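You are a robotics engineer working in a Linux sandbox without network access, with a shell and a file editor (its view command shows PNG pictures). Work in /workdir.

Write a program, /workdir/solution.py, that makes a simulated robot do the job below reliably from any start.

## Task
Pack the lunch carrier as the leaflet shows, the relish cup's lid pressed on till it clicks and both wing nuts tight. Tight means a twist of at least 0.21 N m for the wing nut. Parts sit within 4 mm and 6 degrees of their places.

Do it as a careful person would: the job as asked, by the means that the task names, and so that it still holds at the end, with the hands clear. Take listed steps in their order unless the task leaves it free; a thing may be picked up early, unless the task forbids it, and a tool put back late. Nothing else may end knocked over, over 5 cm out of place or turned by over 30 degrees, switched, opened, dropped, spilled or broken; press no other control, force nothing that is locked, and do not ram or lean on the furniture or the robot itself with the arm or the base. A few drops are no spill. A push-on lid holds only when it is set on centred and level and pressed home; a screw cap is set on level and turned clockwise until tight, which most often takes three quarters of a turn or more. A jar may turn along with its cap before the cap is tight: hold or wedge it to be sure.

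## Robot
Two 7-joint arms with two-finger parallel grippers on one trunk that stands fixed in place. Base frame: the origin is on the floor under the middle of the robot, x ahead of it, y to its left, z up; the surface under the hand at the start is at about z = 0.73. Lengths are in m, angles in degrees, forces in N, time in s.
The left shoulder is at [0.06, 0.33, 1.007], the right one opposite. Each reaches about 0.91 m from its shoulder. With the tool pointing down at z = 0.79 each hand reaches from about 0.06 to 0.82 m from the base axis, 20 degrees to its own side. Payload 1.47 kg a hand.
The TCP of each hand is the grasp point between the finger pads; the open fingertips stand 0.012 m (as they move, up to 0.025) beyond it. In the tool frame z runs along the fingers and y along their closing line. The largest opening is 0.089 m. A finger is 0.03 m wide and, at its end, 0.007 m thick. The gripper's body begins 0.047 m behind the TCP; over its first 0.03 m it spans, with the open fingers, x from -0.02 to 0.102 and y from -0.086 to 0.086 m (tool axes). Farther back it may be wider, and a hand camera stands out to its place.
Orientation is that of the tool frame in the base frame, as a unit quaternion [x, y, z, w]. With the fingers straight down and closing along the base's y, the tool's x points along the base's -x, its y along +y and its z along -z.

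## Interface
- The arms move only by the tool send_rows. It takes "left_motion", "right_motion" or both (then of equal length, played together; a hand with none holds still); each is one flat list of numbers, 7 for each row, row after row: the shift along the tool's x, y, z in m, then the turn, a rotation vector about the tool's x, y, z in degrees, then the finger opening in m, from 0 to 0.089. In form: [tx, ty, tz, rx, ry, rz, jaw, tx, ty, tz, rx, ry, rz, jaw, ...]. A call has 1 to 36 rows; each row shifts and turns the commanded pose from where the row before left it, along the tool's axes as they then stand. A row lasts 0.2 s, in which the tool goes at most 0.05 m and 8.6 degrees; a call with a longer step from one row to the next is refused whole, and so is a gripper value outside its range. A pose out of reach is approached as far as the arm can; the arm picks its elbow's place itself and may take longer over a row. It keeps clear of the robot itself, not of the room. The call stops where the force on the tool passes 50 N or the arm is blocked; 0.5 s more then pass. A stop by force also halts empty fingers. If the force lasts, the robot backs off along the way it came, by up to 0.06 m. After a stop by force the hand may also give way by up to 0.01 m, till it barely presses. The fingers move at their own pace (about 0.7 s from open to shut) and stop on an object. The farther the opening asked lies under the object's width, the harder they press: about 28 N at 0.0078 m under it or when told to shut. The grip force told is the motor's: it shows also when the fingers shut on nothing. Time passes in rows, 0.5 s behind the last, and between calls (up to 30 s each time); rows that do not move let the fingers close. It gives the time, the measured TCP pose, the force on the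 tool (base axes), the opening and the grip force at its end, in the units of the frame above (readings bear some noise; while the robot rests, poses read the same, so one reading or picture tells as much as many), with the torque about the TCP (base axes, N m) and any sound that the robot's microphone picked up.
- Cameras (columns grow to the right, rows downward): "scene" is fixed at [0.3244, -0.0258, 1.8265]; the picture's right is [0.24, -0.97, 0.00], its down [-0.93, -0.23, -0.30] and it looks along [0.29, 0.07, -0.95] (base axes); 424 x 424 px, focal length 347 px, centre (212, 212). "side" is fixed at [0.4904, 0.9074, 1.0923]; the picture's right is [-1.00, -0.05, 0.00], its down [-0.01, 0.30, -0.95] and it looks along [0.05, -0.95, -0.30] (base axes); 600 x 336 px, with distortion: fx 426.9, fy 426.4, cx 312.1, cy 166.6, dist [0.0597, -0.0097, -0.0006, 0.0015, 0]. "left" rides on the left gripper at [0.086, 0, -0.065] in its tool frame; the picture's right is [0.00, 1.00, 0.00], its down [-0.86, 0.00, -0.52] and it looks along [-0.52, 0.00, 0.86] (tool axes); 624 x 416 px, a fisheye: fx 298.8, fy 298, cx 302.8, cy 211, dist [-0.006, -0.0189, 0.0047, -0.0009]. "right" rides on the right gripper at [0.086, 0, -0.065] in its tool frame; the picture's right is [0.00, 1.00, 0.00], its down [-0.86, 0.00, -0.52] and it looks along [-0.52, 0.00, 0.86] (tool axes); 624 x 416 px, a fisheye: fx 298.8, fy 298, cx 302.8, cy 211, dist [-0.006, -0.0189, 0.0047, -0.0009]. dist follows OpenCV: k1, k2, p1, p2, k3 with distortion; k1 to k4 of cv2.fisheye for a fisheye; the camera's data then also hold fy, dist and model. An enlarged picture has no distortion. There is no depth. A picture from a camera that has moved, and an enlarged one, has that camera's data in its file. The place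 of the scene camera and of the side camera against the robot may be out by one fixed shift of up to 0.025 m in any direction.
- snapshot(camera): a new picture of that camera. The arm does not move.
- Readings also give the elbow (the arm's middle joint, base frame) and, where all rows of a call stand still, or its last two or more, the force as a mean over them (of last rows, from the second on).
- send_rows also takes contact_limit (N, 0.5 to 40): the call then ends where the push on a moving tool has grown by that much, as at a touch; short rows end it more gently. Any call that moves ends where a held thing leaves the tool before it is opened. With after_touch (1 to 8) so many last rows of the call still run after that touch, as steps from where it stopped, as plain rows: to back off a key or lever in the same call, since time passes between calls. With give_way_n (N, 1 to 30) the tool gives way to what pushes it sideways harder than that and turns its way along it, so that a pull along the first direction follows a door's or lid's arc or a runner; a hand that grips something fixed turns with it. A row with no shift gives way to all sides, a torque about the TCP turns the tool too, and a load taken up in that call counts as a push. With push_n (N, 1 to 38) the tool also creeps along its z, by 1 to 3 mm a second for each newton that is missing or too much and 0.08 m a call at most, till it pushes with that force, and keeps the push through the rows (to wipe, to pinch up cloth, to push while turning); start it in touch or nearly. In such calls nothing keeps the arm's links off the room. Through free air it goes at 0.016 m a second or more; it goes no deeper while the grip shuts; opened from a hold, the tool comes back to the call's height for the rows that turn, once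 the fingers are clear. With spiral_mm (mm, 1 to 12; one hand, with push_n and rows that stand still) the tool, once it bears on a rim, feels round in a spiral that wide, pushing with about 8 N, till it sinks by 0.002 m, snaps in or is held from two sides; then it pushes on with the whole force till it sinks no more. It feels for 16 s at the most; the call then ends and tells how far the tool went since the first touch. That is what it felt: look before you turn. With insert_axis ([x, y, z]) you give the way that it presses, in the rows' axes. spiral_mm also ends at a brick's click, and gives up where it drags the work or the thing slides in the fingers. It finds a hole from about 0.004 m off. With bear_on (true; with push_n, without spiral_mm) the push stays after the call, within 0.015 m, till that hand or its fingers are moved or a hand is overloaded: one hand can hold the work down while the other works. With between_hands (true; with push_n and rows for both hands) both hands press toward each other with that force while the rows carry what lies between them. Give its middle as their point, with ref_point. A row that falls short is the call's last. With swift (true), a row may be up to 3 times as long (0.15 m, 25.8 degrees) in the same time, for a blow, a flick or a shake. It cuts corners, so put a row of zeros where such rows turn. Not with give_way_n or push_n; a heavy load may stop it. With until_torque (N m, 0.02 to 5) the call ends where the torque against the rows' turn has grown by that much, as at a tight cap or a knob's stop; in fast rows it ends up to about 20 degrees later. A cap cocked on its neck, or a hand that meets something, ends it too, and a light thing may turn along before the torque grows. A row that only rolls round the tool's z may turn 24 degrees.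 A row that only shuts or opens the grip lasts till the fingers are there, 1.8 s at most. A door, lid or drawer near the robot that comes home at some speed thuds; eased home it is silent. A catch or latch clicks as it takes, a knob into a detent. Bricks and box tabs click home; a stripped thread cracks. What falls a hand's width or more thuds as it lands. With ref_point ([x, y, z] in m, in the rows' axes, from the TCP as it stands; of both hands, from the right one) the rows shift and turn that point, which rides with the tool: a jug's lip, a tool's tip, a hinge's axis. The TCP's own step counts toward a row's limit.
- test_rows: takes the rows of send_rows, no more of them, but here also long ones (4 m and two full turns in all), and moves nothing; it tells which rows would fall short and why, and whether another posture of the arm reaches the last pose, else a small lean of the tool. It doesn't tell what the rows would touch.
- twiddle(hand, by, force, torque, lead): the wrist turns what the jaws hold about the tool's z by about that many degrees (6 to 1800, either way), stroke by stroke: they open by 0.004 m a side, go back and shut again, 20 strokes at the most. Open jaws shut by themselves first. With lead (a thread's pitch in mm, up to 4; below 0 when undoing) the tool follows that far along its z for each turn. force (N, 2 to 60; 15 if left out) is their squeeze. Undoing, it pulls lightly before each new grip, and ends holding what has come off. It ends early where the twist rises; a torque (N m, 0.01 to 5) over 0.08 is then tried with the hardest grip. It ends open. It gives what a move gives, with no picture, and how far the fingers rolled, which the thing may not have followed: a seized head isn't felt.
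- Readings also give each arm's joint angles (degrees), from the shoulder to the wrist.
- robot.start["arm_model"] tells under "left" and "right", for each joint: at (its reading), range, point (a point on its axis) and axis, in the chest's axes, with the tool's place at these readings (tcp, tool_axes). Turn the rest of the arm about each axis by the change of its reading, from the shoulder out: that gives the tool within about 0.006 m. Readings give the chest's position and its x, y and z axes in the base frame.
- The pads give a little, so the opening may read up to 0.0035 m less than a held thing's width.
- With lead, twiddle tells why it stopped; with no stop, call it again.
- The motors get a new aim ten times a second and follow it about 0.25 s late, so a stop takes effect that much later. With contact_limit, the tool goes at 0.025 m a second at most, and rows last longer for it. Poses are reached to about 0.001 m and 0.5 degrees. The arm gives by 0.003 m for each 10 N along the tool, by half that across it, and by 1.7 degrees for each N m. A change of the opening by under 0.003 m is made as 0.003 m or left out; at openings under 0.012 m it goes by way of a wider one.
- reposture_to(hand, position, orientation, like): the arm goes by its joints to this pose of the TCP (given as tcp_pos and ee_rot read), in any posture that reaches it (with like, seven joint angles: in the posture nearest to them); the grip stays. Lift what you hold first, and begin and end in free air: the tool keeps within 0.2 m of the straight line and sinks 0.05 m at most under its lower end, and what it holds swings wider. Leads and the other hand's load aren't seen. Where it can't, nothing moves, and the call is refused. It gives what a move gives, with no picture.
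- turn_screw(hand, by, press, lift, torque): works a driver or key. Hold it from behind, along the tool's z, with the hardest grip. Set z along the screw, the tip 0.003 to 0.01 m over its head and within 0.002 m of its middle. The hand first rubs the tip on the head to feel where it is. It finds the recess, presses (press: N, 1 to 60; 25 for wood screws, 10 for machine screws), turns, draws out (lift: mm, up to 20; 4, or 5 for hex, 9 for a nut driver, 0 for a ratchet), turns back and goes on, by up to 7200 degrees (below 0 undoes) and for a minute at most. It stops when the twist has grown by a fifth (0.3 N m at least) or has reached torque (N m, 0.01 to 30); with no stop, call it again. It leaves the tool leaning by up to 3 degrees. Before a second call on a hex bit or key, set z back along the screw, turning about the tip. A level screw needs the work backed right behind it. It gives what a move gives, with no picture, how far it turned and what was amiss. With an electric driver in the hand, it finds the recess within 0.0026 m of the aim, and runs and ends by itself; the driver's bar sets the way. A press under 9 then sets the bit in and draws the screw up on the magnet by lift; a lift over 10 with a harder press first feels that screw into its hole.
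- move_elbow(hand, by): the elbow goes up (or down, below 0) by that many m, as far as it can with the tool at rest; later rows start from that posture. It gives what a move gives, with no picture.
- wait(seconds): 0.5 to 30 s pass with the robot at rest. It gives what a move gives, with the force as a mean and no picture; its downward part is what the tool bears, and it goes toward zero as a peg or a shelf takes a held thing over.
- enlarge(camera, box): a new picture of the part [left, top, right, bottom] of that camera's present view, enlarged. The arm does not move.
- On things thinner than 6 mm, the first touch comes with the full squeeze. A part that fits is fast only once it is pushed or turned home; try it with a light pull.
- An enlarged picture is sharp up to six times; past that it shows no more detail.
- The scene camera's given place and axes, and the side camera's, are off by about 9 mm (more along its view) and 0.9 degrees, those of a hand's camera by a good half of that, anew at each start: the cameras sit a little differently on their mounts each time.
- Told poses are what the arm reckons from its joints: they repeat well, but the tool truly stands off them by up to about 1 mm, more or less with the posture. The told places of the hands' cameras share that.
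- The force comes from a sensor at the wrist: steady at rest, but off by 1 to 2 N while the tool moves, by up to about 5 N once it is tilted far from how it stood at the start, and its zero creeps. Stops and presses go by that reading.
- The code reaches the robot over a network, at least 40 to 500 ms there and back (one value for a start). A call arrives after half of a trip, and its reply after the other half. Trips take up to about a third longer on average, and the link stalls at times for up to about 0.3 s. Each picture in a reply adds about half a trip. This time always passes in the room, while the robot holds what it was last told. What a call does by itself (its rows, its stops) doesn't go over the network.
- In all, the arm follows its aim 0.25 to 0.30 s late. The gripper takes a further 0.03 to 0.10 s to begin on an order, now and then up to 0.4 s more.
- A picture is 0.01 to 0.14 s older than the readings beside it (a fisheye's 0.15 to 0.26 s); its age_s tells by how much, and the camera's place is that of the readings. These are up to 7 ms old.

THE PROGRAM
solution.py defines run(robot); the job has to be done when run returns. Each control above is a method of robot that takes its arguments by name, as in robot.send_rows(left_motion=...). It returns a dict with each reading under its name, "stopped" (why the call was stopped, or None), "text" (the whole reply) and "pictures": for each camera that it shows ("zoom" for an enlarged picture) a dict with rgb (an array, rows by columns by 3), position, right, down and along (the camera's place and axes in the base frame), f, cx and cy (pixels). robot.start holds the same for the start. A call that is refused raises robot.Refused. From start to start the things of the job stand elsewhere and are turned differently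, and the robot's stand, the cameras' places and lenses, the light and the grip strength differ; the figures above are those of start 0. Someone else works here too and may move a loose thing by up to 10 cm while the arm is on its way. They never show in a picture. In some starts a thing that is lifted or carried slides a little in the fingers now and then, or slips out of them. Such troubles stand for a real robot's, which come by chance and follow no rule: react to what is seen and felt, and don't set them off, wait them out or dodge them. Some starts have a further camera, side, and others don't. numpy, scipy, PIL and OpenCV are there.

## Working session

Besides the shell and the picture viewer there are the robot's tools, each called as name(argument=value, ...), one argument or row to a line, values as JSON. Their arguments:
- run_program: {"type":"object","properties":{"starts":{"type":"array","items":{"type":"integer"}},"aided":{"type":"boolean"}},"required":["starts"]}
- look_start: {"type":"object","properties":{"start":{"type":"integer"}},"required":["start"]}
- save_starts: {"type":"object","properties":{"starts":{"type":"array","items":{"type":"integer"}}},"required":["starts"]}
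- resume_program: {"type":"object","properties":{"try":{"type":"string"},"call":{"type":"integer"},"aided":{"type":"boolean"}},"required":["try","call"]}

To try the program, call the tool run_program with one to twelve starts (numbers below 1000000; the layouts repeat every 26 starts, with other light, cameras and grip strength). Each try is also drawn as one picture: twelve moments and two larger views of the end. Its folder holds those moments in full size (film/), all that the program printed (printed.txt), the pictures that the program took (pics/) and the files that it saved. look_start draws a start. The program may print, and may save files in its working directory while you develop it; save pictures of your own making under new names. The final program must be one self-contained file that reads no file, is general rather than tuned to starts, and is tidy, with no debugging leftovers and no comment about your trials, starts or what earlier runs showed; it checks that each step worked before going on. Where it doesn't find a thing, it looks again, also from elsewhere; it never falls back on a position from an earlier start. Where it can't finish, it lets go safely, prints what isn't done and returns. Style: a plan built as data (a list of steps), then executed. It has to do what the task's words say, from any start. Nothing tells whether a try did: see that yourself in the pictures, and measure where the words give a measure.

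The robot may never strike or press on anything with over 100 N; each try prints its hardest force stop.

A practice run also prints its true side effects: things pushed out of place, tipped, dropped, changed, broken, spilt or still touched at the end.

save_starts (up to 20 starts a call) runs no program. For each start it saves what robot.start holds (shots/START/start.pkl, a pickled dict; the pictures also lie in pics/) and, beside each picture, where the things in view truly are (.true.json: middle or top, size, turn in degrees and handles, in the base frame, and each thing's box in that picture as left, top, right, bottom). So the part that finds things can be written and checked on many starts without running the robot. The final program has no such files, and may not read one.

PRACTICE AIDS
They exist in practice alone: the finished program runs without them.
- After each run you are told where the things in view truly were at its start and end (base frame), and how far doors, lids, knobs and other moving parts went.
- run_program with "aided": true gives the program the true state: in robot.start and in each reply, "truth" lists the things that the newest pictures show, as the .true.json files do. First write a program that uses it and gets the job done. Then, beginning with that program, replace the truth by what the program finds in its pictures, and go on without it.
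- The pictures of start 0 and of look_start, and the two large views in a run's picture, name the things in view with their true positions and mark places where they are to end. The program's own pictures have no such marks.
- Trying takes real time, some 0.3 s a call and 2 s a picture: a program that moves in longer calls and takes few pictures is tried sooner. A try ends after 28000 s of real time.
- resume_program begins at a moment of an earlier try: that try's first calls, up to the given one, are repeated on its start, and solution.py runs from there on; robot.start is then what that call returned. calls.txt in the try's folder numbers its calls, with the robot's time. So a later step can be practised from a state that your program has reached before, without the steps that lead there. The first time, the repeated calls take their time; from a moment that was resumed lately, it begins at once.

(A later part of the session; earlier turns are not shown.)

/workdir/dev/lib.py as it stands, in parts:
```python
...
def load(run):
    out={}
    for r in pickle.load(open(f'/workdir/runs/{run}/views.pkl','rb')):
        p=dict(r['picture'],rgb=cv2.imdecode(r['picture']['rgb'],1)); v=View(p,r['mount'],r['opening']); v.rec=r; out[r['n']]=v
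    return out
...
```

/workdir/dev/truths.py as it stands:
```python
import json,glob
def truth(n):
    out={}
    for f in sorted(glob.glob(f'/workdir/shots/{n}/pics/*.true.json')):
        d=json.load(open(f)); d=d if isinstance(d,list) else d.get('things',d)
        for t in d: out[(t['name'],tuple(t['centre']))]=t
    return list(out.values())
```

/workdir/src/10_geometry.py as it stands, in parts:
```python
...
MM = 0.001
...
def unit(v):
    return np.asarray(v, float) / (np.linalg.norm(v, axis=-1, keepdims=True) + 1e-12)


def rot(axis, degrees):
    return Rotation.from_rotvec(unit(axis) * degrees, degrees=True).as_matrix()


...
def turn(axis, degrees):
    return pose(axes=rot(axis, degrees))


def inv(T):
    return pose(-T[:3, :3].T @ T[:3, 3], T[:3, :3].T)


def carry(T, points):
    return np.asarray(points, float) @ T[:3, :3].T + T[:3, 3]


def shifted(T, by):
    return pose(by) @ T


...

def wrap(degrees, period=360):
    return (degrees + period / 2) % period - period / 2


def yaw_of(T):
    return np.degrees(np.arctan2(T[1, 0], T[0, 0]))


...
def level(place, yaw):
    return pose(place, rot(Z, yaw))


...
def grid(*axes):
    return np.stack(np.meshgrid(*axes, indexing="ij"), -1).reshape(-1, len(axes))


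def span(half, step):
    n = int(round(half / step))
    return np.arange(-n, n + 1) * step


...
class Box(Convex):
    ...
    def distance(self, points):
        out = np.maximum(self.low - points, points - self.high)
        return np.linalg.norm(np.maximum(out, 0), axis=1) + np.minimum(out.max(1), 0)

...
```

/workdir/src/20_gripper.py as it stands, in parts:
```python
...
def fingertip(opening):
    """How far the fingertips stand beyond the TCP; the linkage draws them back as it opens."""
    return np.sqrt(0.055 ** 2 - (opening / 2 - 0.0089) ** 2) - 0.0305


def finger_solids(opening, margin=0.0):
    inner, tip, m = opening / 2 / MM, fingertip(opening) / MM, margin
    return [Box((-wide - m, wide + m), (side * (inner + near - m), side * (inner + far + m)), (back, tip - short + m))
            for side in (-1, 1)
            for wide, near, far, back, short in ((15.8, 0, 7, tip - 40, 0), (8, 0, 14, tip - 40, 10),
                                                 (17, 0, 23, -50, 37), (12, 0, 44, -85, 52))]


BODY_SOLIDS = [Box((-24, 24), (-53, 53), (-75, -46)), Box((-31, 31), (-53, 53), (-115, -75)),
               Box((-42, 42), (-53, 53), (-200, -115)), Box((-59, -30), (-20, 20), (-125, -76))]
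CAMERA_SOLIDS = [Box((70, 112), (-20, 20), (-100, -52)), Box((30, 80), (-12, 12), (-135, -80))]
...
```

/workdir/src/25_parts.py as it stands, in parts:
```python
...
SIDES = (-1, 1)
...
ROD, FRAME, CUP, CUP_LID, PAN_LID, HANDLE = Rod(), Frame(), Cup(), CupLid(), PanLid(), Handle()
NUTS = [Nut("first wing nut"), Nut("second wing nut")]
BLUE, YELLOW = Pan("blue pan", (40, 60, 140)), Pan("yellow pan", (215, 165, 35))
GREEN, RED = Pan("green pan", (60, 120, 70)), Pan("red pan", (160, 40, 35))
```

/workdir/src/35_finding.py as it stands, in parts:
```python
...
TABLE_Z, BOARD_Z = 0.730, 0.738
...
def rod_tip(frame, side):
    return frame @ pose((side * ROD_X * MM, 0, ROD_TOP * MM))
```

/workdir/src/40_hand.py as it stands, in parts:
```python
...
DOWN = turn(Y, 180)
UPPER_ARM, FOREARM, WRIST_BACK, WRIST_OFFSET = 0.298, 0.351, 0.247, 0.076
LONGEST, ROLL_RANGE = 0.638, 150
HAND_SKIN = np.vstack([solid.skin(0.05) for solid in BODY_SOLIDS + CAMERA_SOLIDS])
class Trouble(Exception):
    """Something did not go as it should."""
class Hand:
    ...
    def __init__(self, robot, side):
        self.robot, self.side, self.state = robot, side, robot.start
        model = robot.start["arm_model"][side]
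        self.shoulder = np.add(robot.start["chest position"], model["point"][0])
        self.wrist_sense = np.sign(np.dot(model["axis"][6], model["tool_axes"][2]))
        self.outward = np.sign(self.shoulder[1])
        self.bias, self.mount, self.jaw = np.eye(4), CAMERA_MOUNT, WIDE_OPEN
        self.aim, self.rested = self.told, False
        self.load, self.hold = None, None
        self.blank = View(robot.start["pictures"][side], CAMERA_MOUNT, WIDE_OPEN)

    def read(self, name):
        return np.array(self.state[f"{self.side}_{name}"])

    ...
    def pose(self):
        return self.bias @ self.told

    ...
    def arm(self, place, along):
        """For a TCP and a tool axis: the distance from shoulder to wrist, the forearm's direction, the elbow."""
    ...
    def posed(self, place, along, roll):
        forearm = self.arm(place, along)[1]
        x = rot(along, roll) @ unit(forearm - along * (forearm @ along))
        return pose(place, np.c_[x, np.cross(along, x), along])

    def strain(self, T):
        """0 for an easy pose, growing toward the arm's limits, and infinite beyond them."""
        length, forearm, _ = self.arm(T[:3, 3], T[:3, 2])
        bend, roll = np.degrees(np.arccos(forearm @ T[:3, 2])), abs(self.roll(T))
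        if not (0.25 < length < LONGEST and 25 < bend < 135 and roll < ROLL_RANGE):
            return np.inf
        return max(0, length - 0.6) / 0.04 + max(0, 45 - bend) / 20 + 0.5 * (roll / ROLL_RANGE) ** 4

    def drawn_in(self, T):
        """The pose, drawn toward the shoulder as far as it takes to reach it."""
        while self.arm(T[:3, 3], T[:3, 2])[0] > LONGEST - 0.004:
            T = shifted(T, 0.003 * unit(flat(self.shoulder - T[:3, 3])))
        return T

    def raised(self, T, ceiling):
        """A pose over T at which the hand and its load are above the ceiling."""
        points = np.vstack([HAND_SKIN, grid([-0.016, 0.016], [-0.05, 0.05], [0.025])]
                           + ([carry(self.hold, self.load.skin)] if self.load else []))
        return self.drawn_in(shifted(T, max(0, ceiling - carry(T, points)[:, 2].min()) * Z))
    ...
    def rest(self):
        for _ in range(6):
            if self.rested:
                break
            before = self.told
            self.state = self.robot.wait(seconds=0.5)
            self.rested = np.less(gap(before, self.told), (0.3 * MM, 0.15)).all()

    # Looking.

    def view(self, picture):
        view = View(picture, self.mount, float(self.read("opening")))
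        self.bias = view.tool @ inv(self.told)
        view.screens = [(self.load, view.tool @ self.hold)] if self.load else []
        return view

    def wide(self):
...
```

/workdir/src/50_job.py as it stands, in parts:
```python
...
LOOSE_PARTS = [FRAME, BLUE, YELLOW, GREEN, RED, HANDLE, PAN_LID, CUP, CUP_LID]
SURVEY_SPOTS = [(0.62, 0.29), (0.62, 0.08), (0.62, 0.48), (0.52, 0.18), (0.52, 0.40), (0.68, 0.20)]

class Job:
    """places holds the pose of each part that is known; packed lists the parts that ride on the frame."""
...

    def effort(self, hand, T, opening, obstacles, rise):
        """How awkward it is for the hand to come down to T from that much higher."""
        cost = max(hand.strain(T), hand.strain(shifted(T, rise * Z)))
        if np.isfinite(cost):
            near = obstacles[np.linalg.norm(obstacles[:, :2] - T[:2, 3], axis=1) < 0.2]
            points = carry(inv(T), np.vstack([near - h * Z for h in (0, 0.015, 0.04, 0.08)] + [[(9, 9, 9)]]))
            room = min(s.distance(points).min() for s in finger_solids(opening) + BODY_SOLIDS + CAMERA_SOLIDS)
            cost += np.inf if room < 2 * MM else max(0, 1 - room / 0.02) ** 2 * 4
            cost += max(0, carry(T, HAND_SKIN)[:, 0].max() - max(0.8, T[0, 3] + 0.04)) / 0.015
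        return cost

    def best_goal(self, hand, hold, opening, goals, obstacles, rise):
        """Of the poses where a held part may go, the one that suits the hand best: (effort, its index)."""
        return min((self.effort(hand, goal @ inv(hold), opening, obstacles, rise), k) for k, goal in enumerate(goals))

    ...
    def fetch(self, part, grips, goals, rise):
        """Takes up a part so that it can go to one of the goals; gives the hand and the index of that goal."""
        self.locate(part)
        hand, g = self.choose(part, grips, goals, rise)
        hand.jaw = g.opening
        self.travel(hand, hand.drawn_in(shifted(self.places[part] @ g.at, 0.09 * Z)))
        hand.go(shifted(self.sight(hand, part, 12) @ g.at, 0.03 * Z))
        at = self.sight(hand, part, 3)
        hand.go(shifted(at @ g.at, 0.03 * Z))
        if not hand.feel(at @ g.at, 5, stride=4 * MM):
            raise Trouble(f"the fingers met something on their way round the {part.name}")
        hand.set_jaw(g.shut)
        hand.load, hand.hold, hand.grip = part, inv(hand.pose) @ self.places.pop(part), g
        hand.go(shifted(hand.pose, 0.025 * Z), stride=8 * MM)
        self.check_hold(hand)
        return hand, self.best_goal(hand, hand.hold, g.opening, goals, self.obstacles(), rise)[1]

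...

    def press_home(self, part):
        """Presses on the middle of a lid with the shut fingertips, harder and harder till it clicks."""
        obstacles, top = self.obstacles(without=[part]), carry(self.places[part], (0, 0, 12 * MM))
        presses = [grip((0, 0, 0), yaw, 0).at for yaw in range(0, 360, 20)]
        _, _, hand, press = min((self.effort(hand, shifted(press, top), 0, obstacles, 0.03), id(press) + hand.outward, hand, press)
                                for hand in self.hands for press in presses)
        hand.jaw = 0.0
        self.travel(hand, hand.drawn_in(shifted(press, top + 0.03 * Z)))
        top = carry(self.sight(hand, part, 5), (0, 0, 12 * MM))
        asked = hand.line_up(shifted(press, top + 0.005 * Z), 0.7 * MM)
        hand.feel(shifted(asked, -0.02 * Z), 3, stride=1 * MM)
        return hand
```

```bash
cd /workdir && cat > src/45_grips.py <<'EOF'


# ---------------------------------------------------------------- ways to hold the parts

@dataclass(eq=False)
class Grip:
    """The tool's pose in a part's axes, the openings to come with and to hold by, and how unwelcome it is."""

    at: np.ndarray
    opening: float
    shut: float
    cost: float


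def tool_at(tip, yaw, lean=0, roll=0):
    """Fingers down at tip (mm), closing along y turned by yaw. A lean above 0 tips them so that the camera rises;
    a roll lifts one finger."""
    return level(np.array(tip) * MM, yaw) @ DOWN @ turn(Y, lean) @ turn(X, roll)


def grip(tool, width, spare, squeeze, cost=0.0, depth=0.0):
    """A grip with the fingertips depth beyond the pose tool, on something of that width (all in mm)."""
    at = tool @ pose((0, 0, depth * MM - fingertip(width * MM)))
    return Grip(at, (width + 2 * spare) * MM, max(0, width - squeeze) * MM, cost)


def wall_grips(at):
    return [grip(tool_at(rot(Z, side + off) @ (54, 0, 29), side + off + flip, lean), 4, 9, 10, abs(off) / 30 + abs(lean) / 20)
            for side, off, flip, lean in grid((90, 270), (0, -15, 15, -30, 30), (-90, 90), (0, -8, 8))]


def round_grips(height, width, spare, squeeze):
    return lambda at: [grip(tool_at((0, 0, height + 0.27 * abs(lean)), yaw, lean), width, spare, squeeze, abs(lean) / 20)
                       for yaw, lean in grid(range(0, 360, 20), (0, -8, 8, -16, 16))]


def wood_grips(at):
    return [grip(tool_at((0, 0, 72), yaw, lean, roll), 14.8, 10, 10, (abs(lean) + abs(roll)) / 20, depth=12)
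            for yaw, lean, roll in grid((0, 180), (0, -10, 10, -20, 20), (0, -10, 10, -20, 20))]


def wing_grips(at):
    """Grips across a nut's wing tips, however it lies, with the fingertips just clear of what it lies on."""
    up, grips = at[2, :3], []
    floor = (NUTS[0].skin @ up).min() + 1.3 * MM
    corners, flats = grid((-15.8, 15.8), (-23, 23), [0]) * MM, grid((-16, 16), [0], [12]) * MM
    for yaw, lean, roll, aside in grid((90, 270), span(112.5, 7.5), span(14, 7), (-8, 0, 8)):
        tool = tool_at((0, 0, 12), yaw, lean, roll) @ pose((aside * MM, 0, 0))
        steep = -tool[:3, 2] @ up
        if steep > 0.86:
            depth = min(7 * MM, ((carry(tool, corners) @ up).min() - floor) / steep)
            bite = (depth - carry(inv(tool), flats)[:, 2].max()) / MM
            if bite > 0:
                cost = max(0, 4 - bite) / 2 + abs(roll) / 14 + 6 * (1 - steep) + abs(aside) / 80
                grips.append(grip(tool, 32, 6, 8, cost, depth / MM))
    return grips
EOF
python - <<'EOF'
p='/workdir/src/40_hand.py'; s=open(p).read()
a=s.index("    def strain(self, T):"); b=s.index("    def drawn_in")
s=s[:a]+'''    def strain(self, T):
        """0 for an easy pose, growing toward the arm's limits, and infinite beyond them."""
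        along = T[:3, 2]
        length, forearm, _ = self.arm(T[:3, 3], along)
        bend, roll = angle_between(forearm, along), abs(self.roll(T))
        swivel = angle_between(np.cross(forearm, along), np.cross(forearm, -Z))
        ahead = (T[:3, 3] - WRIST_BACK * along)[0]
        if not (0.3 < length < LONGEST and 25 < bend < 135 and roll < ROLL_RANGE and swivel < 140 and ahead > 0.26):
            return np.inf
        return (max(0, length - 0.6) / 0.04 + max(0, 50 - bend) / 20 + max(0, swivel - 90) / 30
                + max(0, 0.36 - ahead) / 0.08 + 0.5 * (roll / ROLL_RANGE) ** 4)

    def bones(self, T):
        """Points along the arm, from the elbow to the gripper's body."""
        elbow, flange = self.arm(T[:3, 3], T[:3, 2])[2], T[:3, 3] - WRIST_BACK * T[:3, 2]
        return np.vstack([np.linspace(elbow, flange, 8), np.linspace(flange, T[:3, 3] - 0.1 * T[:3, 2], 4)])

'''+s[b:]
s=s.replace("self.load, self.hold = None, None","self.load, self.hold, self.grip = None, None, None")
open(p,'w').write(s)
p='/workdir/src/10_geometry.py'; s=open(p).read()
s=s.replace('''def wrap(degrees''','''def angle_between(a, b):
    return np.degrees(np.arccos(np.clip(unit(a) @ unit(b), -1, 1)))


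def wrap(degrees''')
open(p,'w').write(s)
p='/workdir/src/50_job.py'; s=open(p).read()
a=s.index("    def effort(self"); b=s.index("    # Looking.")
s=s[:a]+'''    def cramp(self, T, opening, obstacles):
        """How tight a fit it is for the hand to come down to T."""
        near = obstacles[np.linalg.norm(obstacles[:, :2] - T[:2, 3], axis=1) < 0.2]
        points = carry(inv(T), np.vstack([near - h * Z for h in (0, 0.015, 0.04, 0.08)] + [[(9, 9, 9)]]))
        points = points[points[:, 2] < max(0.05, points[:, 2].min() + MM)]
        skin = carry(T, HAND_SKIN)
        room = min([s.distance(points).min() for s in finger_solids(opening) + BODY_SOLIDS + CAMERA_SOLIDS]
                   + [skin[:, 2].min() - BOARD_Z - 0.005])
        overreach = max(0, skin[:, 0].max() - max(0.8, T[0, 3] + 0.04)) / 0.015
        return np.inf if room < 2 * MM else max(0, 1 - room / 0.02) ** 2 * 4 + overreach

    def easiest(self, hand, poses, opening, obstacles, rise, least=np.inf):
        """Of some tool poses, each to be reached from that much higher, the easiest: (effort, its index)."""
        strains, best = [max(hand.strain(T), hand.strain(shifted(T, rise * Z))) for T in poses], None
        for k in np.argsort(strains):
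            if strains[k] < least and (effort := strains[k] + self.cramp(poses[k], opening, obstacles)) < least:
                least, best = effort, k
        return (np.inf, None) if best is None else (least, best)

    def choose(self, part, grips, goals, rise):
        """The hand and the grip that take the part from its place to one of the goals with least effort."""
        obstacles, at = self.obstacles(without=[part]), self.places[part]
        options = [(g.cost + hand.strain(at @ g.at), hand, g) for g in grips(at) for hand in self.hands]
        least, choice = np.inf, None
        for cost, hand, g in sorted(options, key=lambda option: option[0]):
            if cost < least:
                cost = g.cost + self.easiest(hand, [at @ g.at], g.opening, obstacles, 0.03, least - g.cost)[0]
            if cost < least:
                cost += self.easiest(hand, [goal @ g.at for goal in goals], g.opening, obstacles, rise, least - cost)[0]
            if cost < least:
                least, choice = cost, (hand, g)
        if choice is None:
            raise Trouble(f"there is no free way to take the {part.name}")
        return choice

'''+s[b:]
s=s.replace("return hand, self.best_goal(hand, hand.hold, g.opening, goals, self.obstacles(), rise)[1]","return hand, self.easiest(hand, [goal @ inv(hand.hold) for goal in goals], g.opening, self.obstacles(), rise)[1]")
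a=s.index("    def press_home(self")
s=s[:a]+'''    def pair_for(self, nut):
        """The hand that turns a nut, and the other hand with a pose in which it bears on the pan lid meanwhile."""
        axis, obstacles = self.places[nut][:3, 3], self.obstacles(without=[PAN_LID])
        tips = np.vstack([solid.skin() for solid in finger_solids(0)])
        options = []
        for turner, holder in itertools.permutations(self.hands):
            turning = turner.posed(axis + 0.036 * Z, -Z, 0)
            for around, back, lean, spin in grid((-115, -90, -65, 65, 90, 115), (-40, 0, 40), (45, 60), (0, 90, 180, 270)):
                T = level(self.places[PAN_LID][:3, 3], yaw_of(self.places[FRAME]) + around) @ pose((0.04, 0, 0.008))
                T = T @ turn(Z, back) @ turn(Y, lean) @ DOWN @ turn(Z, spin)
                ends = tips @ T[:3, :3].T
                T = shifted(T, -ends[ends[:, 2] < ends[:, 2].min() + MM].mean(0))
                skin = carry(T, HAND_SKIN)
                room = np.maximum(np.linalg.norm(skin[:, :2] - axis[:2], axis=1) - SWEEP, axis[2] + 0.08 - skin[:, 2]).min()
                apart = np.linalg.norm(turner.bones(turning)[:, None] - holder.bones(T), axis=2).min()
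                if room > 0.015 and apart > 0.14:
                    cost = turner.strain(turning) + max(0, 1 - room / 0.05) + max(0, 0.25 - apart) / 0.05
                    options.append((cost + holder.strain(T), cost, turner, holder, T))
        least, choice = np.inf, None
        for bound, cost, turner, holder, T in sorted(options, key=lambda option: option[0]):
            if bound < least and (cost := cost + self.easiest(holder, [T], 0, obstacles, 0.03)[0]) < least:
                least, choice = cost, (turner, holder, T)
        if choice is None:
            raise Trouble(f"the hands find no room to turn the {nut.name} and hold the carrier")
        return choice
'''
s=s.replace("SURVEY_SPOTS =","SWEEP = 0.115\nSURVEY_SPOTS =")
open(p,'w').write(s)
EOF
cat > dev/plan.py <<'EOF'
exec(open('/workdir/dev/lib.py').read()); exec(open('/workdir/dev/truths.py').read())
class R: pass
def info(h,T):
    L,f,_=h.arm(T[:3,3],T[:3,2]); a=T[:3,2]
    return f"{h.side[0]} L{L*1000:.0f} b{angle_between(f,a):.0f} sw{angle_between(np.cross(f,a),np.cross(f,-Z)):.0f} r{h.roll(T):.0f} lean{angle_between(a,-Z):.0f} az{np.degrees(np.arctan2(a[1],a[0])):.0f} camz{T[2,0]:.1f} s{h.strain(T):.1f}"
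def stacked(n):
    r=R(); r.start=pickle.load(open(f'/workdir/shots/{n}/start.pkl','rb')); job=Job(r)
    T=truth(n); f=[t for t in T if 'frame' in t['name']][0]; F=level((*f['centre'][:2],.73),f['yaw'])
    job.places={FRAME:F}|{p:F@pose(h*MM*Z) for p,h in ((BLUE,6),(YELLOW,44),(GREEN,82),(RED,120),(PAN_LID,156.5),(HANDLE,154))}
    for nut,t in zip(NUTS,[t for t in T if 'nut' in t['name']]): job.places[nut]=level(t['centre'],t['yaw'])@turn(X,t['tilt'])@pose((0,0,-.0095))
    return job,F
if __name__=='__main__':
  for n in range(26):
    job,F=stacked(n); t0=time.time(); free=list(SIDES)
    for nut in NUTS:
        goals=[level(rod_tip(F,s)[:3,3]-.0046*Z,y) for s in free for y in range(0,360,15)]
        try: h,g=job.choose(nut,wing_grips,goals,.025)
        except Trouble as e: print(n,e); job.places[nut]=goals[0]; free.pop(0); continue
        at=job.places.pop(nut); c,k=job.easiest(h,[G@g.at for G in goals],g.opening,job.obstacles(),.025)
        print(n,f"g{g.cost:.1f} pick",info(h,at@g.at),f"| put c{c:.1f}",info(h,goals[k]@g.at)); job.places[nut]=goals[k]; free.pop(k//24)
    t1=time.time()
    for nut in NUTS:
        try: a,b,T=job.pair_for(nut); print('     hold',info(b,T),f"cramp{job.cramp(T,0,job.obstacles([PAN_LID])):.1f}")
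        except Trouble as e: print(n,e)
    if n<2: print(round(t1-t0,1),round(time.time()-t1,1))
EOF
python dev/plan.py
```

```text
0 g0.1 pick r L594 b56 sw0 r-133 lean0 az-108 camz-0.0 s0.3 | put c0.4 r L471 b93 sw86 r38 lean90 az90 camz-1.0 s0.0
0 g0.1 pick r L552 b49 sw0 r-59 lean0 az-178 camz-0.0 s0.1 | put c0.9 r L598 b102 sw81 r-54 lean90 az-45 camz-1.0 s0.0
0 the hands find no room to turn the first wing nut and hold the carrier
0 the hands find no room to turn the second wing nut and hold the carrier
3.6 0.3
1 g1.0 pick r L588 b48 sw6 r-136 lean8 az-32 camz-0.1 s0.4 | put c0.9 r L517 b86 sw83 r-134 lean82 az105 camz1.0 s0.3
1 g0.5 pick r L619 b50 sw13 r130 lean15 az51 camz-0.3 s0.8 | put c2.6 r L603 b92 sw108 r-48 lean105 az-15 camz-1.0 s0.9
     hold l L404 b65 sw72 r-48 lean60 az-82 camz-0.9 s0.0 cramp2.0
1 the hands find no room to turn the second wing nut and hold the carrier
2.7 0.5
2 g0.1 pick r L545 b48 sw0 r38 lean0 az177 camz-0.0 s0.1 | put c0.9 r L502 b93 sw87 r-139 lean90 az105 camz1.0 s0.4
2 g0.1 pick r L554 b49 sw0 r56 lean0 az84 camz-0.0 s0.1 | put c1.9 r L566 b84 sw95 r-49 lean90 az-15 camz-1.0 s1.0
     hold l L579 b98 sw49 r-49 lean60 az-121 camz-0.9 s0.0 cramp2.0
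2 the hands find no room to turn the second wing nut and hold the carrier
3 g0.1 pick r L519 b44 sw0 r-88 lean0 az-153 camz-0.0 s0.3 | put c0.3 r L516 b102 sw77 r41 lean90 az105 camz-1.0 s0.0
3 g2.3 pick r L619 b54 sw1 r85 lean7 az8 camz-0.0 s0.5 | put c0.9 r L608 b114 sw73 r-53 lean90 az-52 camz-1.0 s0.4
3 the hands find no room to turn the first wing nut and hold the carrier
3 the hands find no room to turn the second wing nut and hold the carrier
4 g0.1 pick r L555 b49 sw0 r-58 lean0 az174 camz-0.0 s0.1 | put c0.4 r L369 b87 sw95 r29 lean90 az75 camz-1.0 s0.2
4 g0.5 pick r L596 b39 sw4 r-14 lean15 az5 camz0.3 s0.5 | put c1.4 r L561 b111 sw89 r137 lean105 az-45 camz1.0 s0.3
4 the hands find no room to turn the first wing nut and hold the carrier
4 the hands find no room to turn the second wing nut and hold the carrier
5 g0.5 pick r L619 b50 sw14 r-127 lean15 az-48 camz-0.3 s0.7 | put c0.6 r L500 b109 sw89 r34 lean105 az90 camz-1.0 s0.0
5 g0.1 pick r L552 b49 sw0 r-6 lean0 az118 camz-0.0 s0.1 | put c0.8 r L559 b99 sw82 r-47 lean90 az-45 camz-1.0 s0.0
5 the hands find no room to turn the first wing nut and hold the carrier
5 the hands find no room to turn the second wing nut and hold the carrier
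6 g0.2 pick r L542 b54 sw6 r-35 lean8 az-130 camz-0.1 s0.0 | put c0.5 r L558 b106 sw84 r45 lean98 az105 camz-1.0 s0.0
6 g0.3 pick r L551 b31 sw2 r-4 lean15 az-0 camz0.3 s0.9 | put c0.4 r L596 b70 sw15 r79 lean15 az-30 camz0.3 s0.0
6 the hands find no room to turn the first wing nut and hold the carrier
6 the hands find no room to turn the second wing nut and hold the carrier
7 g0.5 pick r L603 b41 sw4 r12 lean15 az-14 camz0.3 s0.5 | put c1.8 r L472 b114 sw77 r-150 lean105 az105 camz1.0 s0.5
7 g0.2 pick r L581 b61 sw4 r29 lean8 az143 camz-0.1 s0.0 | put c2.0 r L612 b113 sw83 r-54 lean98 az-60 camz-1.0 s0.3
     hold l L591 b91 sw55 r-56 lean60 az-126 camz-0.9 s0.0 cramp2.0
     hold l L429 b47 sw90 r53 lean60 az4 camz-0.9 s1.0 cramp2.2
8 g0.1 pick r L614 b60 sw0 r-90 lean0 az-153 camz-0.0 s0.4 | put c0.4 r L463 b94 sw84 r37 lean90 az90 camz-1.0 s0.0
8 g0.1 pick r L564 b51 sw0 r25 lean0 az-178 camz-0.0 s0.0 | put c1.1 r L583 b101 sw81 r129 lean90 az-45 camz1.0 s0.3
8 the hands find no room to turn the first wing nut and hold the carrier
8 the hands find no room to turn the second wing nut and hold the carrier
9 g2.3 pick r L622 b55 sw2 r75 lean7 az13 camz-0.0 s0.6 | put c0.4 r L523 b96 sw84 r43 lean90 az98 camz-1.0 s0.0
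9 g0.1 pick r L541 b47 sw0 r-82 lean0 az-153 camz-0.0 s0.2 | put c1.0 r L614 b106 sw80 r-56 lean90 az-45 camz-1.0 s0.4
     hold l L534 b74 sw65 r-57 lean60 az-100 camz-0.9 s0.0 cramp3.1
9 the hands find no room to turn the second wing nut and hold the carrier
10 g0.1 pick r L575 b53 sw0 r-12 lean0 az180 camz-0.0 s0.0 | put c0.1 r L567 b71 sw0 r-61 lean0 az-90 camz-0.0 s0.0
10 g0.2 pick r L629 b63 sw8 r-100 lean8 az-83 camz-0.1 s0.8 | put c0.4 r L498 b104 sw84 r37 lean98 az90 camz-1.0 s0.0
10 the hands find no room to turn the first wing nut and hold the carrier
10 the hands find no room to turn the second wing nut and hold the carrier
11 g-0.0 pick r L575 b53 sw0 r-8 lean0 az180 camz-0.0 s0.0 | put c0.2 r L483 b63 sw0 r37 lean0 az180 camz-0.0 s0.0
11 g0.1 pick r L526 b45 sw0 r-98 lean0 az-146 camz-0.0 s0.3 | put c0.9 r L574 b100 sw82 r50 lean90 az105 camz-1.0 s0.0
11 the hands find no room to turn the first wing nut and hold the carrier
11 the hands find no room to turn the second wing nut and hold the carrier
12 g0.1 pick r L560 b50 sw0 r42 lean0 az155 camz-0.0 s0.0 | put c1.2 r L571 b100 sw82 r-131 lean90 az105 camz1.0 s0.3
12 g1.0 pick r L610 b51 sw0 r-0 lean8 az-8 camz0.1 s0.3 | put c0.8 r L590 b121 sw55 r-44 lean83 az-75 camz-1.0 s0.0
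     hold l L545 b76 sw63 r57 lean60 az33 camz-0.9 s0.2 cramp2.0
12 the hands find no room to turn the second wing nut and hold the carrier
13 g0.1 pick r L554 b49 sw0 r-24 lean0 az-128 camz-0.0 s0.1 | put c1.1 r L586 b97 sw85 r-128 lean90 az105 camz1.0 s0.3
13 g0.5 pick r L625 b58 sw17 r-103 lean15 az-62 camz-0.3 s0.7 | put c1.4 r L620 b129 sw79 r-54 lean105 az-60 camz-1.0 s0.5
13 the hands find no room to turn the first wing nut and hold the carrier
13 the hands find no room to turn the second wing nut and hold the carrier
14 g0.5 pick r L603 b45 sw13 r133 lean15 az33 camz-0.3 s0.6 | put c1.3 r L586 b133 sw66 r-43 lean105 az-75 camz-1.0 s0.0
14 g0.2 pick r L611 b51 sw0 r1 lean8 az-9 camz0.1 s0.3 | put c1.4 r L571 b107 sw84 r-133 lean97 az105 camz1.0 s0.3
14 the hands find no room to turn the first wing nut and hold the carrier
     hold l L542 b73 sw65 r58 lean60 az28 camz-0.9 s0.4 cramp2.1
15 g0.1 pick r L591 b55 sw0 r92 lean0 az37 camz-0.0 s0.1 | put c1.2 r L577 b97 sw84 r49 lean90 az105 camz-1.0 s0.0
15 g0.1 pick r L615 b61 sw0 r97 lean0 az35 camz-0.0 s0.5 | put c1.2 r L613 b93 sw88 r-57 lean90 az-30 camz-1.0 s0.3
15 the hands find no room to turn the first wing nut and hold the carrier
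15 the hands find no room to turn the second wing nut and hold the carrier
16 g0.1 pick r L556 b49 sw0 r29 lean0 az176 camz-0.0 s0.0 | put c0.7 r L484 b93 sw87 r-141 lean90 az90 camz1.0 s0.4
16 g0.5 pick r L607 b43 sw9 r-149 lean15 az-29 camz-0.3 s1.0 | put c1.1 r L609 b111 sw92 r-53 lean105 az-45 camz-1.0 s0.3
16 the hands find no room to turn the first wing nut and hold the carrier
16 the hands find no room to turn the second wing nut and hold the carrier
17 g0.1 pick r L566 b51 sw0 r-42 lean0 az-110 camz-0.0 s0.0 | put c1.1 r L577 b93 sw88 r-129 lean90 az105 camz1.0 s0.3
17 g0.5 pick r L601 b40 sw2 r6 lean15 az-0 camz0.3 s0.5 | put c2.0 r L579 b120 sw81 r134 lean105 az-45 camz1.0 s1.3
17 the hands find no room to turn the first wing nut and hold the carrier
17 the hands find no room to turn the second wing nut and hold the carrier
18 g2.3 pick r L611 b52 sw0 r-93 lean7 az7 camz-0.0 s0.3 | put c0.8 r L414 b91 sw88 r32 lean90 az97 camz-1.0 s0.0
18 g0.1 pick r L593 b56 sw0 r63 lean0 az62 camz-0.0 s0.0 | put c2.3 r L576 b94 sw87 r50 lean90 az105 camz-1.0 s0.0
     hold l L587 b99 sw49 r-50 lean60 az-130 camz-0.9 s0.0 cramp2.0
     hold r L399 b42 sw97 r-50 lean60 az0 camz-0.9 s1.5 cramp3.1
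19 g0.5 pick r L608 b44 sw25 r-113 lean22 az-50 camz-0.4 s0.7 | put c1.5 r L493 b85 sw56 r-131 lean60 az105 camz0.9 s0.3
19 g0.1 pick r L547 b48 sw0 r37 lean0 az85 camz-0.0 s0.1 | put c0.6 r L604 b117 sw70 r-51 lean90 az-60 camz-1.0 s0.1
19 the hands find no room to turn the first wing nut and hold the carrier
19 the hands find no room to turn the second wing nut and hold the carrier
20 g0.1 pick r L553 b49 sw0 r20 lean0 az-175 camz-0.0 s0.1 | put c0.7 r L482 b93 sw86 r-141 lean90 az90 camz1.0 s0.4
20 g0.2 pick r L588 b46 sw1 r-8 lean8 az-0 camz0.1 s0.2 | put c0.4 r L580 b68 sw7 r-60 lean8 az90 camz0.1 s0.0
20 the hands find no room to turn the first wing nut and hold the carrier
20 the hands find no room to turn the second wing nut and hold the carrier
21 g0.1 pick r L526 b45 sw0 r-9 lean0 az130 camz-0.0 s0.2 | put c0.3 r L469 b91 sw89 r38 lean90 az90 camz-1.0 s0.0
21 g2.3 pick r L613 b53 sw2 r77 lean7 az10 camz-0.0 s0.4 | put c0.9 r L584 b98 sw84 r-52 lean90 az-37 camz-1.0 s0.0
21 the hands find no room to turn the first wing nut and hold the carrier
21 the hands find no room to turn the second wing nut and hold the carrier
22 g0.1 pick r L564 b51 sw0 r-72 lean0 az-166 camz-0.0 s0.0 | put c0.4 r L587 b112 sw72 r49 lean90 az120 camz-1.0 s0.0
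22 g2.3 pick r L615 b53 sw1 r97 lean7 az-3 camz-0.0 s0.5 | put c1.3 r L624 b116 sw74 r-57 lean90 az-52 camz-1.0 s0.9
22 the hands find no room to turn the first wing nut and hold the carrier
22 the hands find no room to turn the second wing nut and hold the carrier
23 g0.5 pick r L599 b44 sw13 r-133 lean15 az-28 camz-0.3 s0.6 | put c2.0 r L607 b120 sw84 r-52 lean105 az-45 camz-1.0 s1.0
23 g0.1 pick r L537 b47 sw0 r-116 lean0 az-109 camz-0.0 s0.3 | put c1.5 r L601 b88 sw91 r55 lean90 az105 camz-1.0 s0.1
23 the hands find no room to turn the first wing nut and hold the carrier
23 the hands find no room to turn the second wing nut and hold the carrier
24 g0.5 pick r L606 b49 sw16 r117 lean15 az52 camz-0.3 s0.4 | put c1.2 r L569 b116 sw84 r-44 lean105 az-45 camz-1.0 s0.5
24 g0.3 pick r L551 b31 sw2 r-4 lean15 az-0 camz0.3 s0.9 | put c0.5 r L582 b58 sw10 r39 lean15 az-0 camz0.3 s0.0
24 the hands find no room to turn the first wing nut and hold the carrier
24 the hands find no room to turn the second wing nut and hold the carrier
25 g0.5 pick r L597 b41 sw10 r-147 lean15 az-19 camz-0.3 s0.9 | put c1.3 r L518 b84 sw76 r-132 lean75 az105 camz1.0 s0.3
25 g0.3 pick r L550 b31 sw1 r2 lean15 az-0 camz0.3 s1.0 | put c0.5 r L590 b66 sw15 r-69 lean15 az105 camz0.3 s0.0
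25 the hands find no room to turn the first wing nut and hold the carrier
25 the hands find no room to turn the second wing nut and hold the carrier
```

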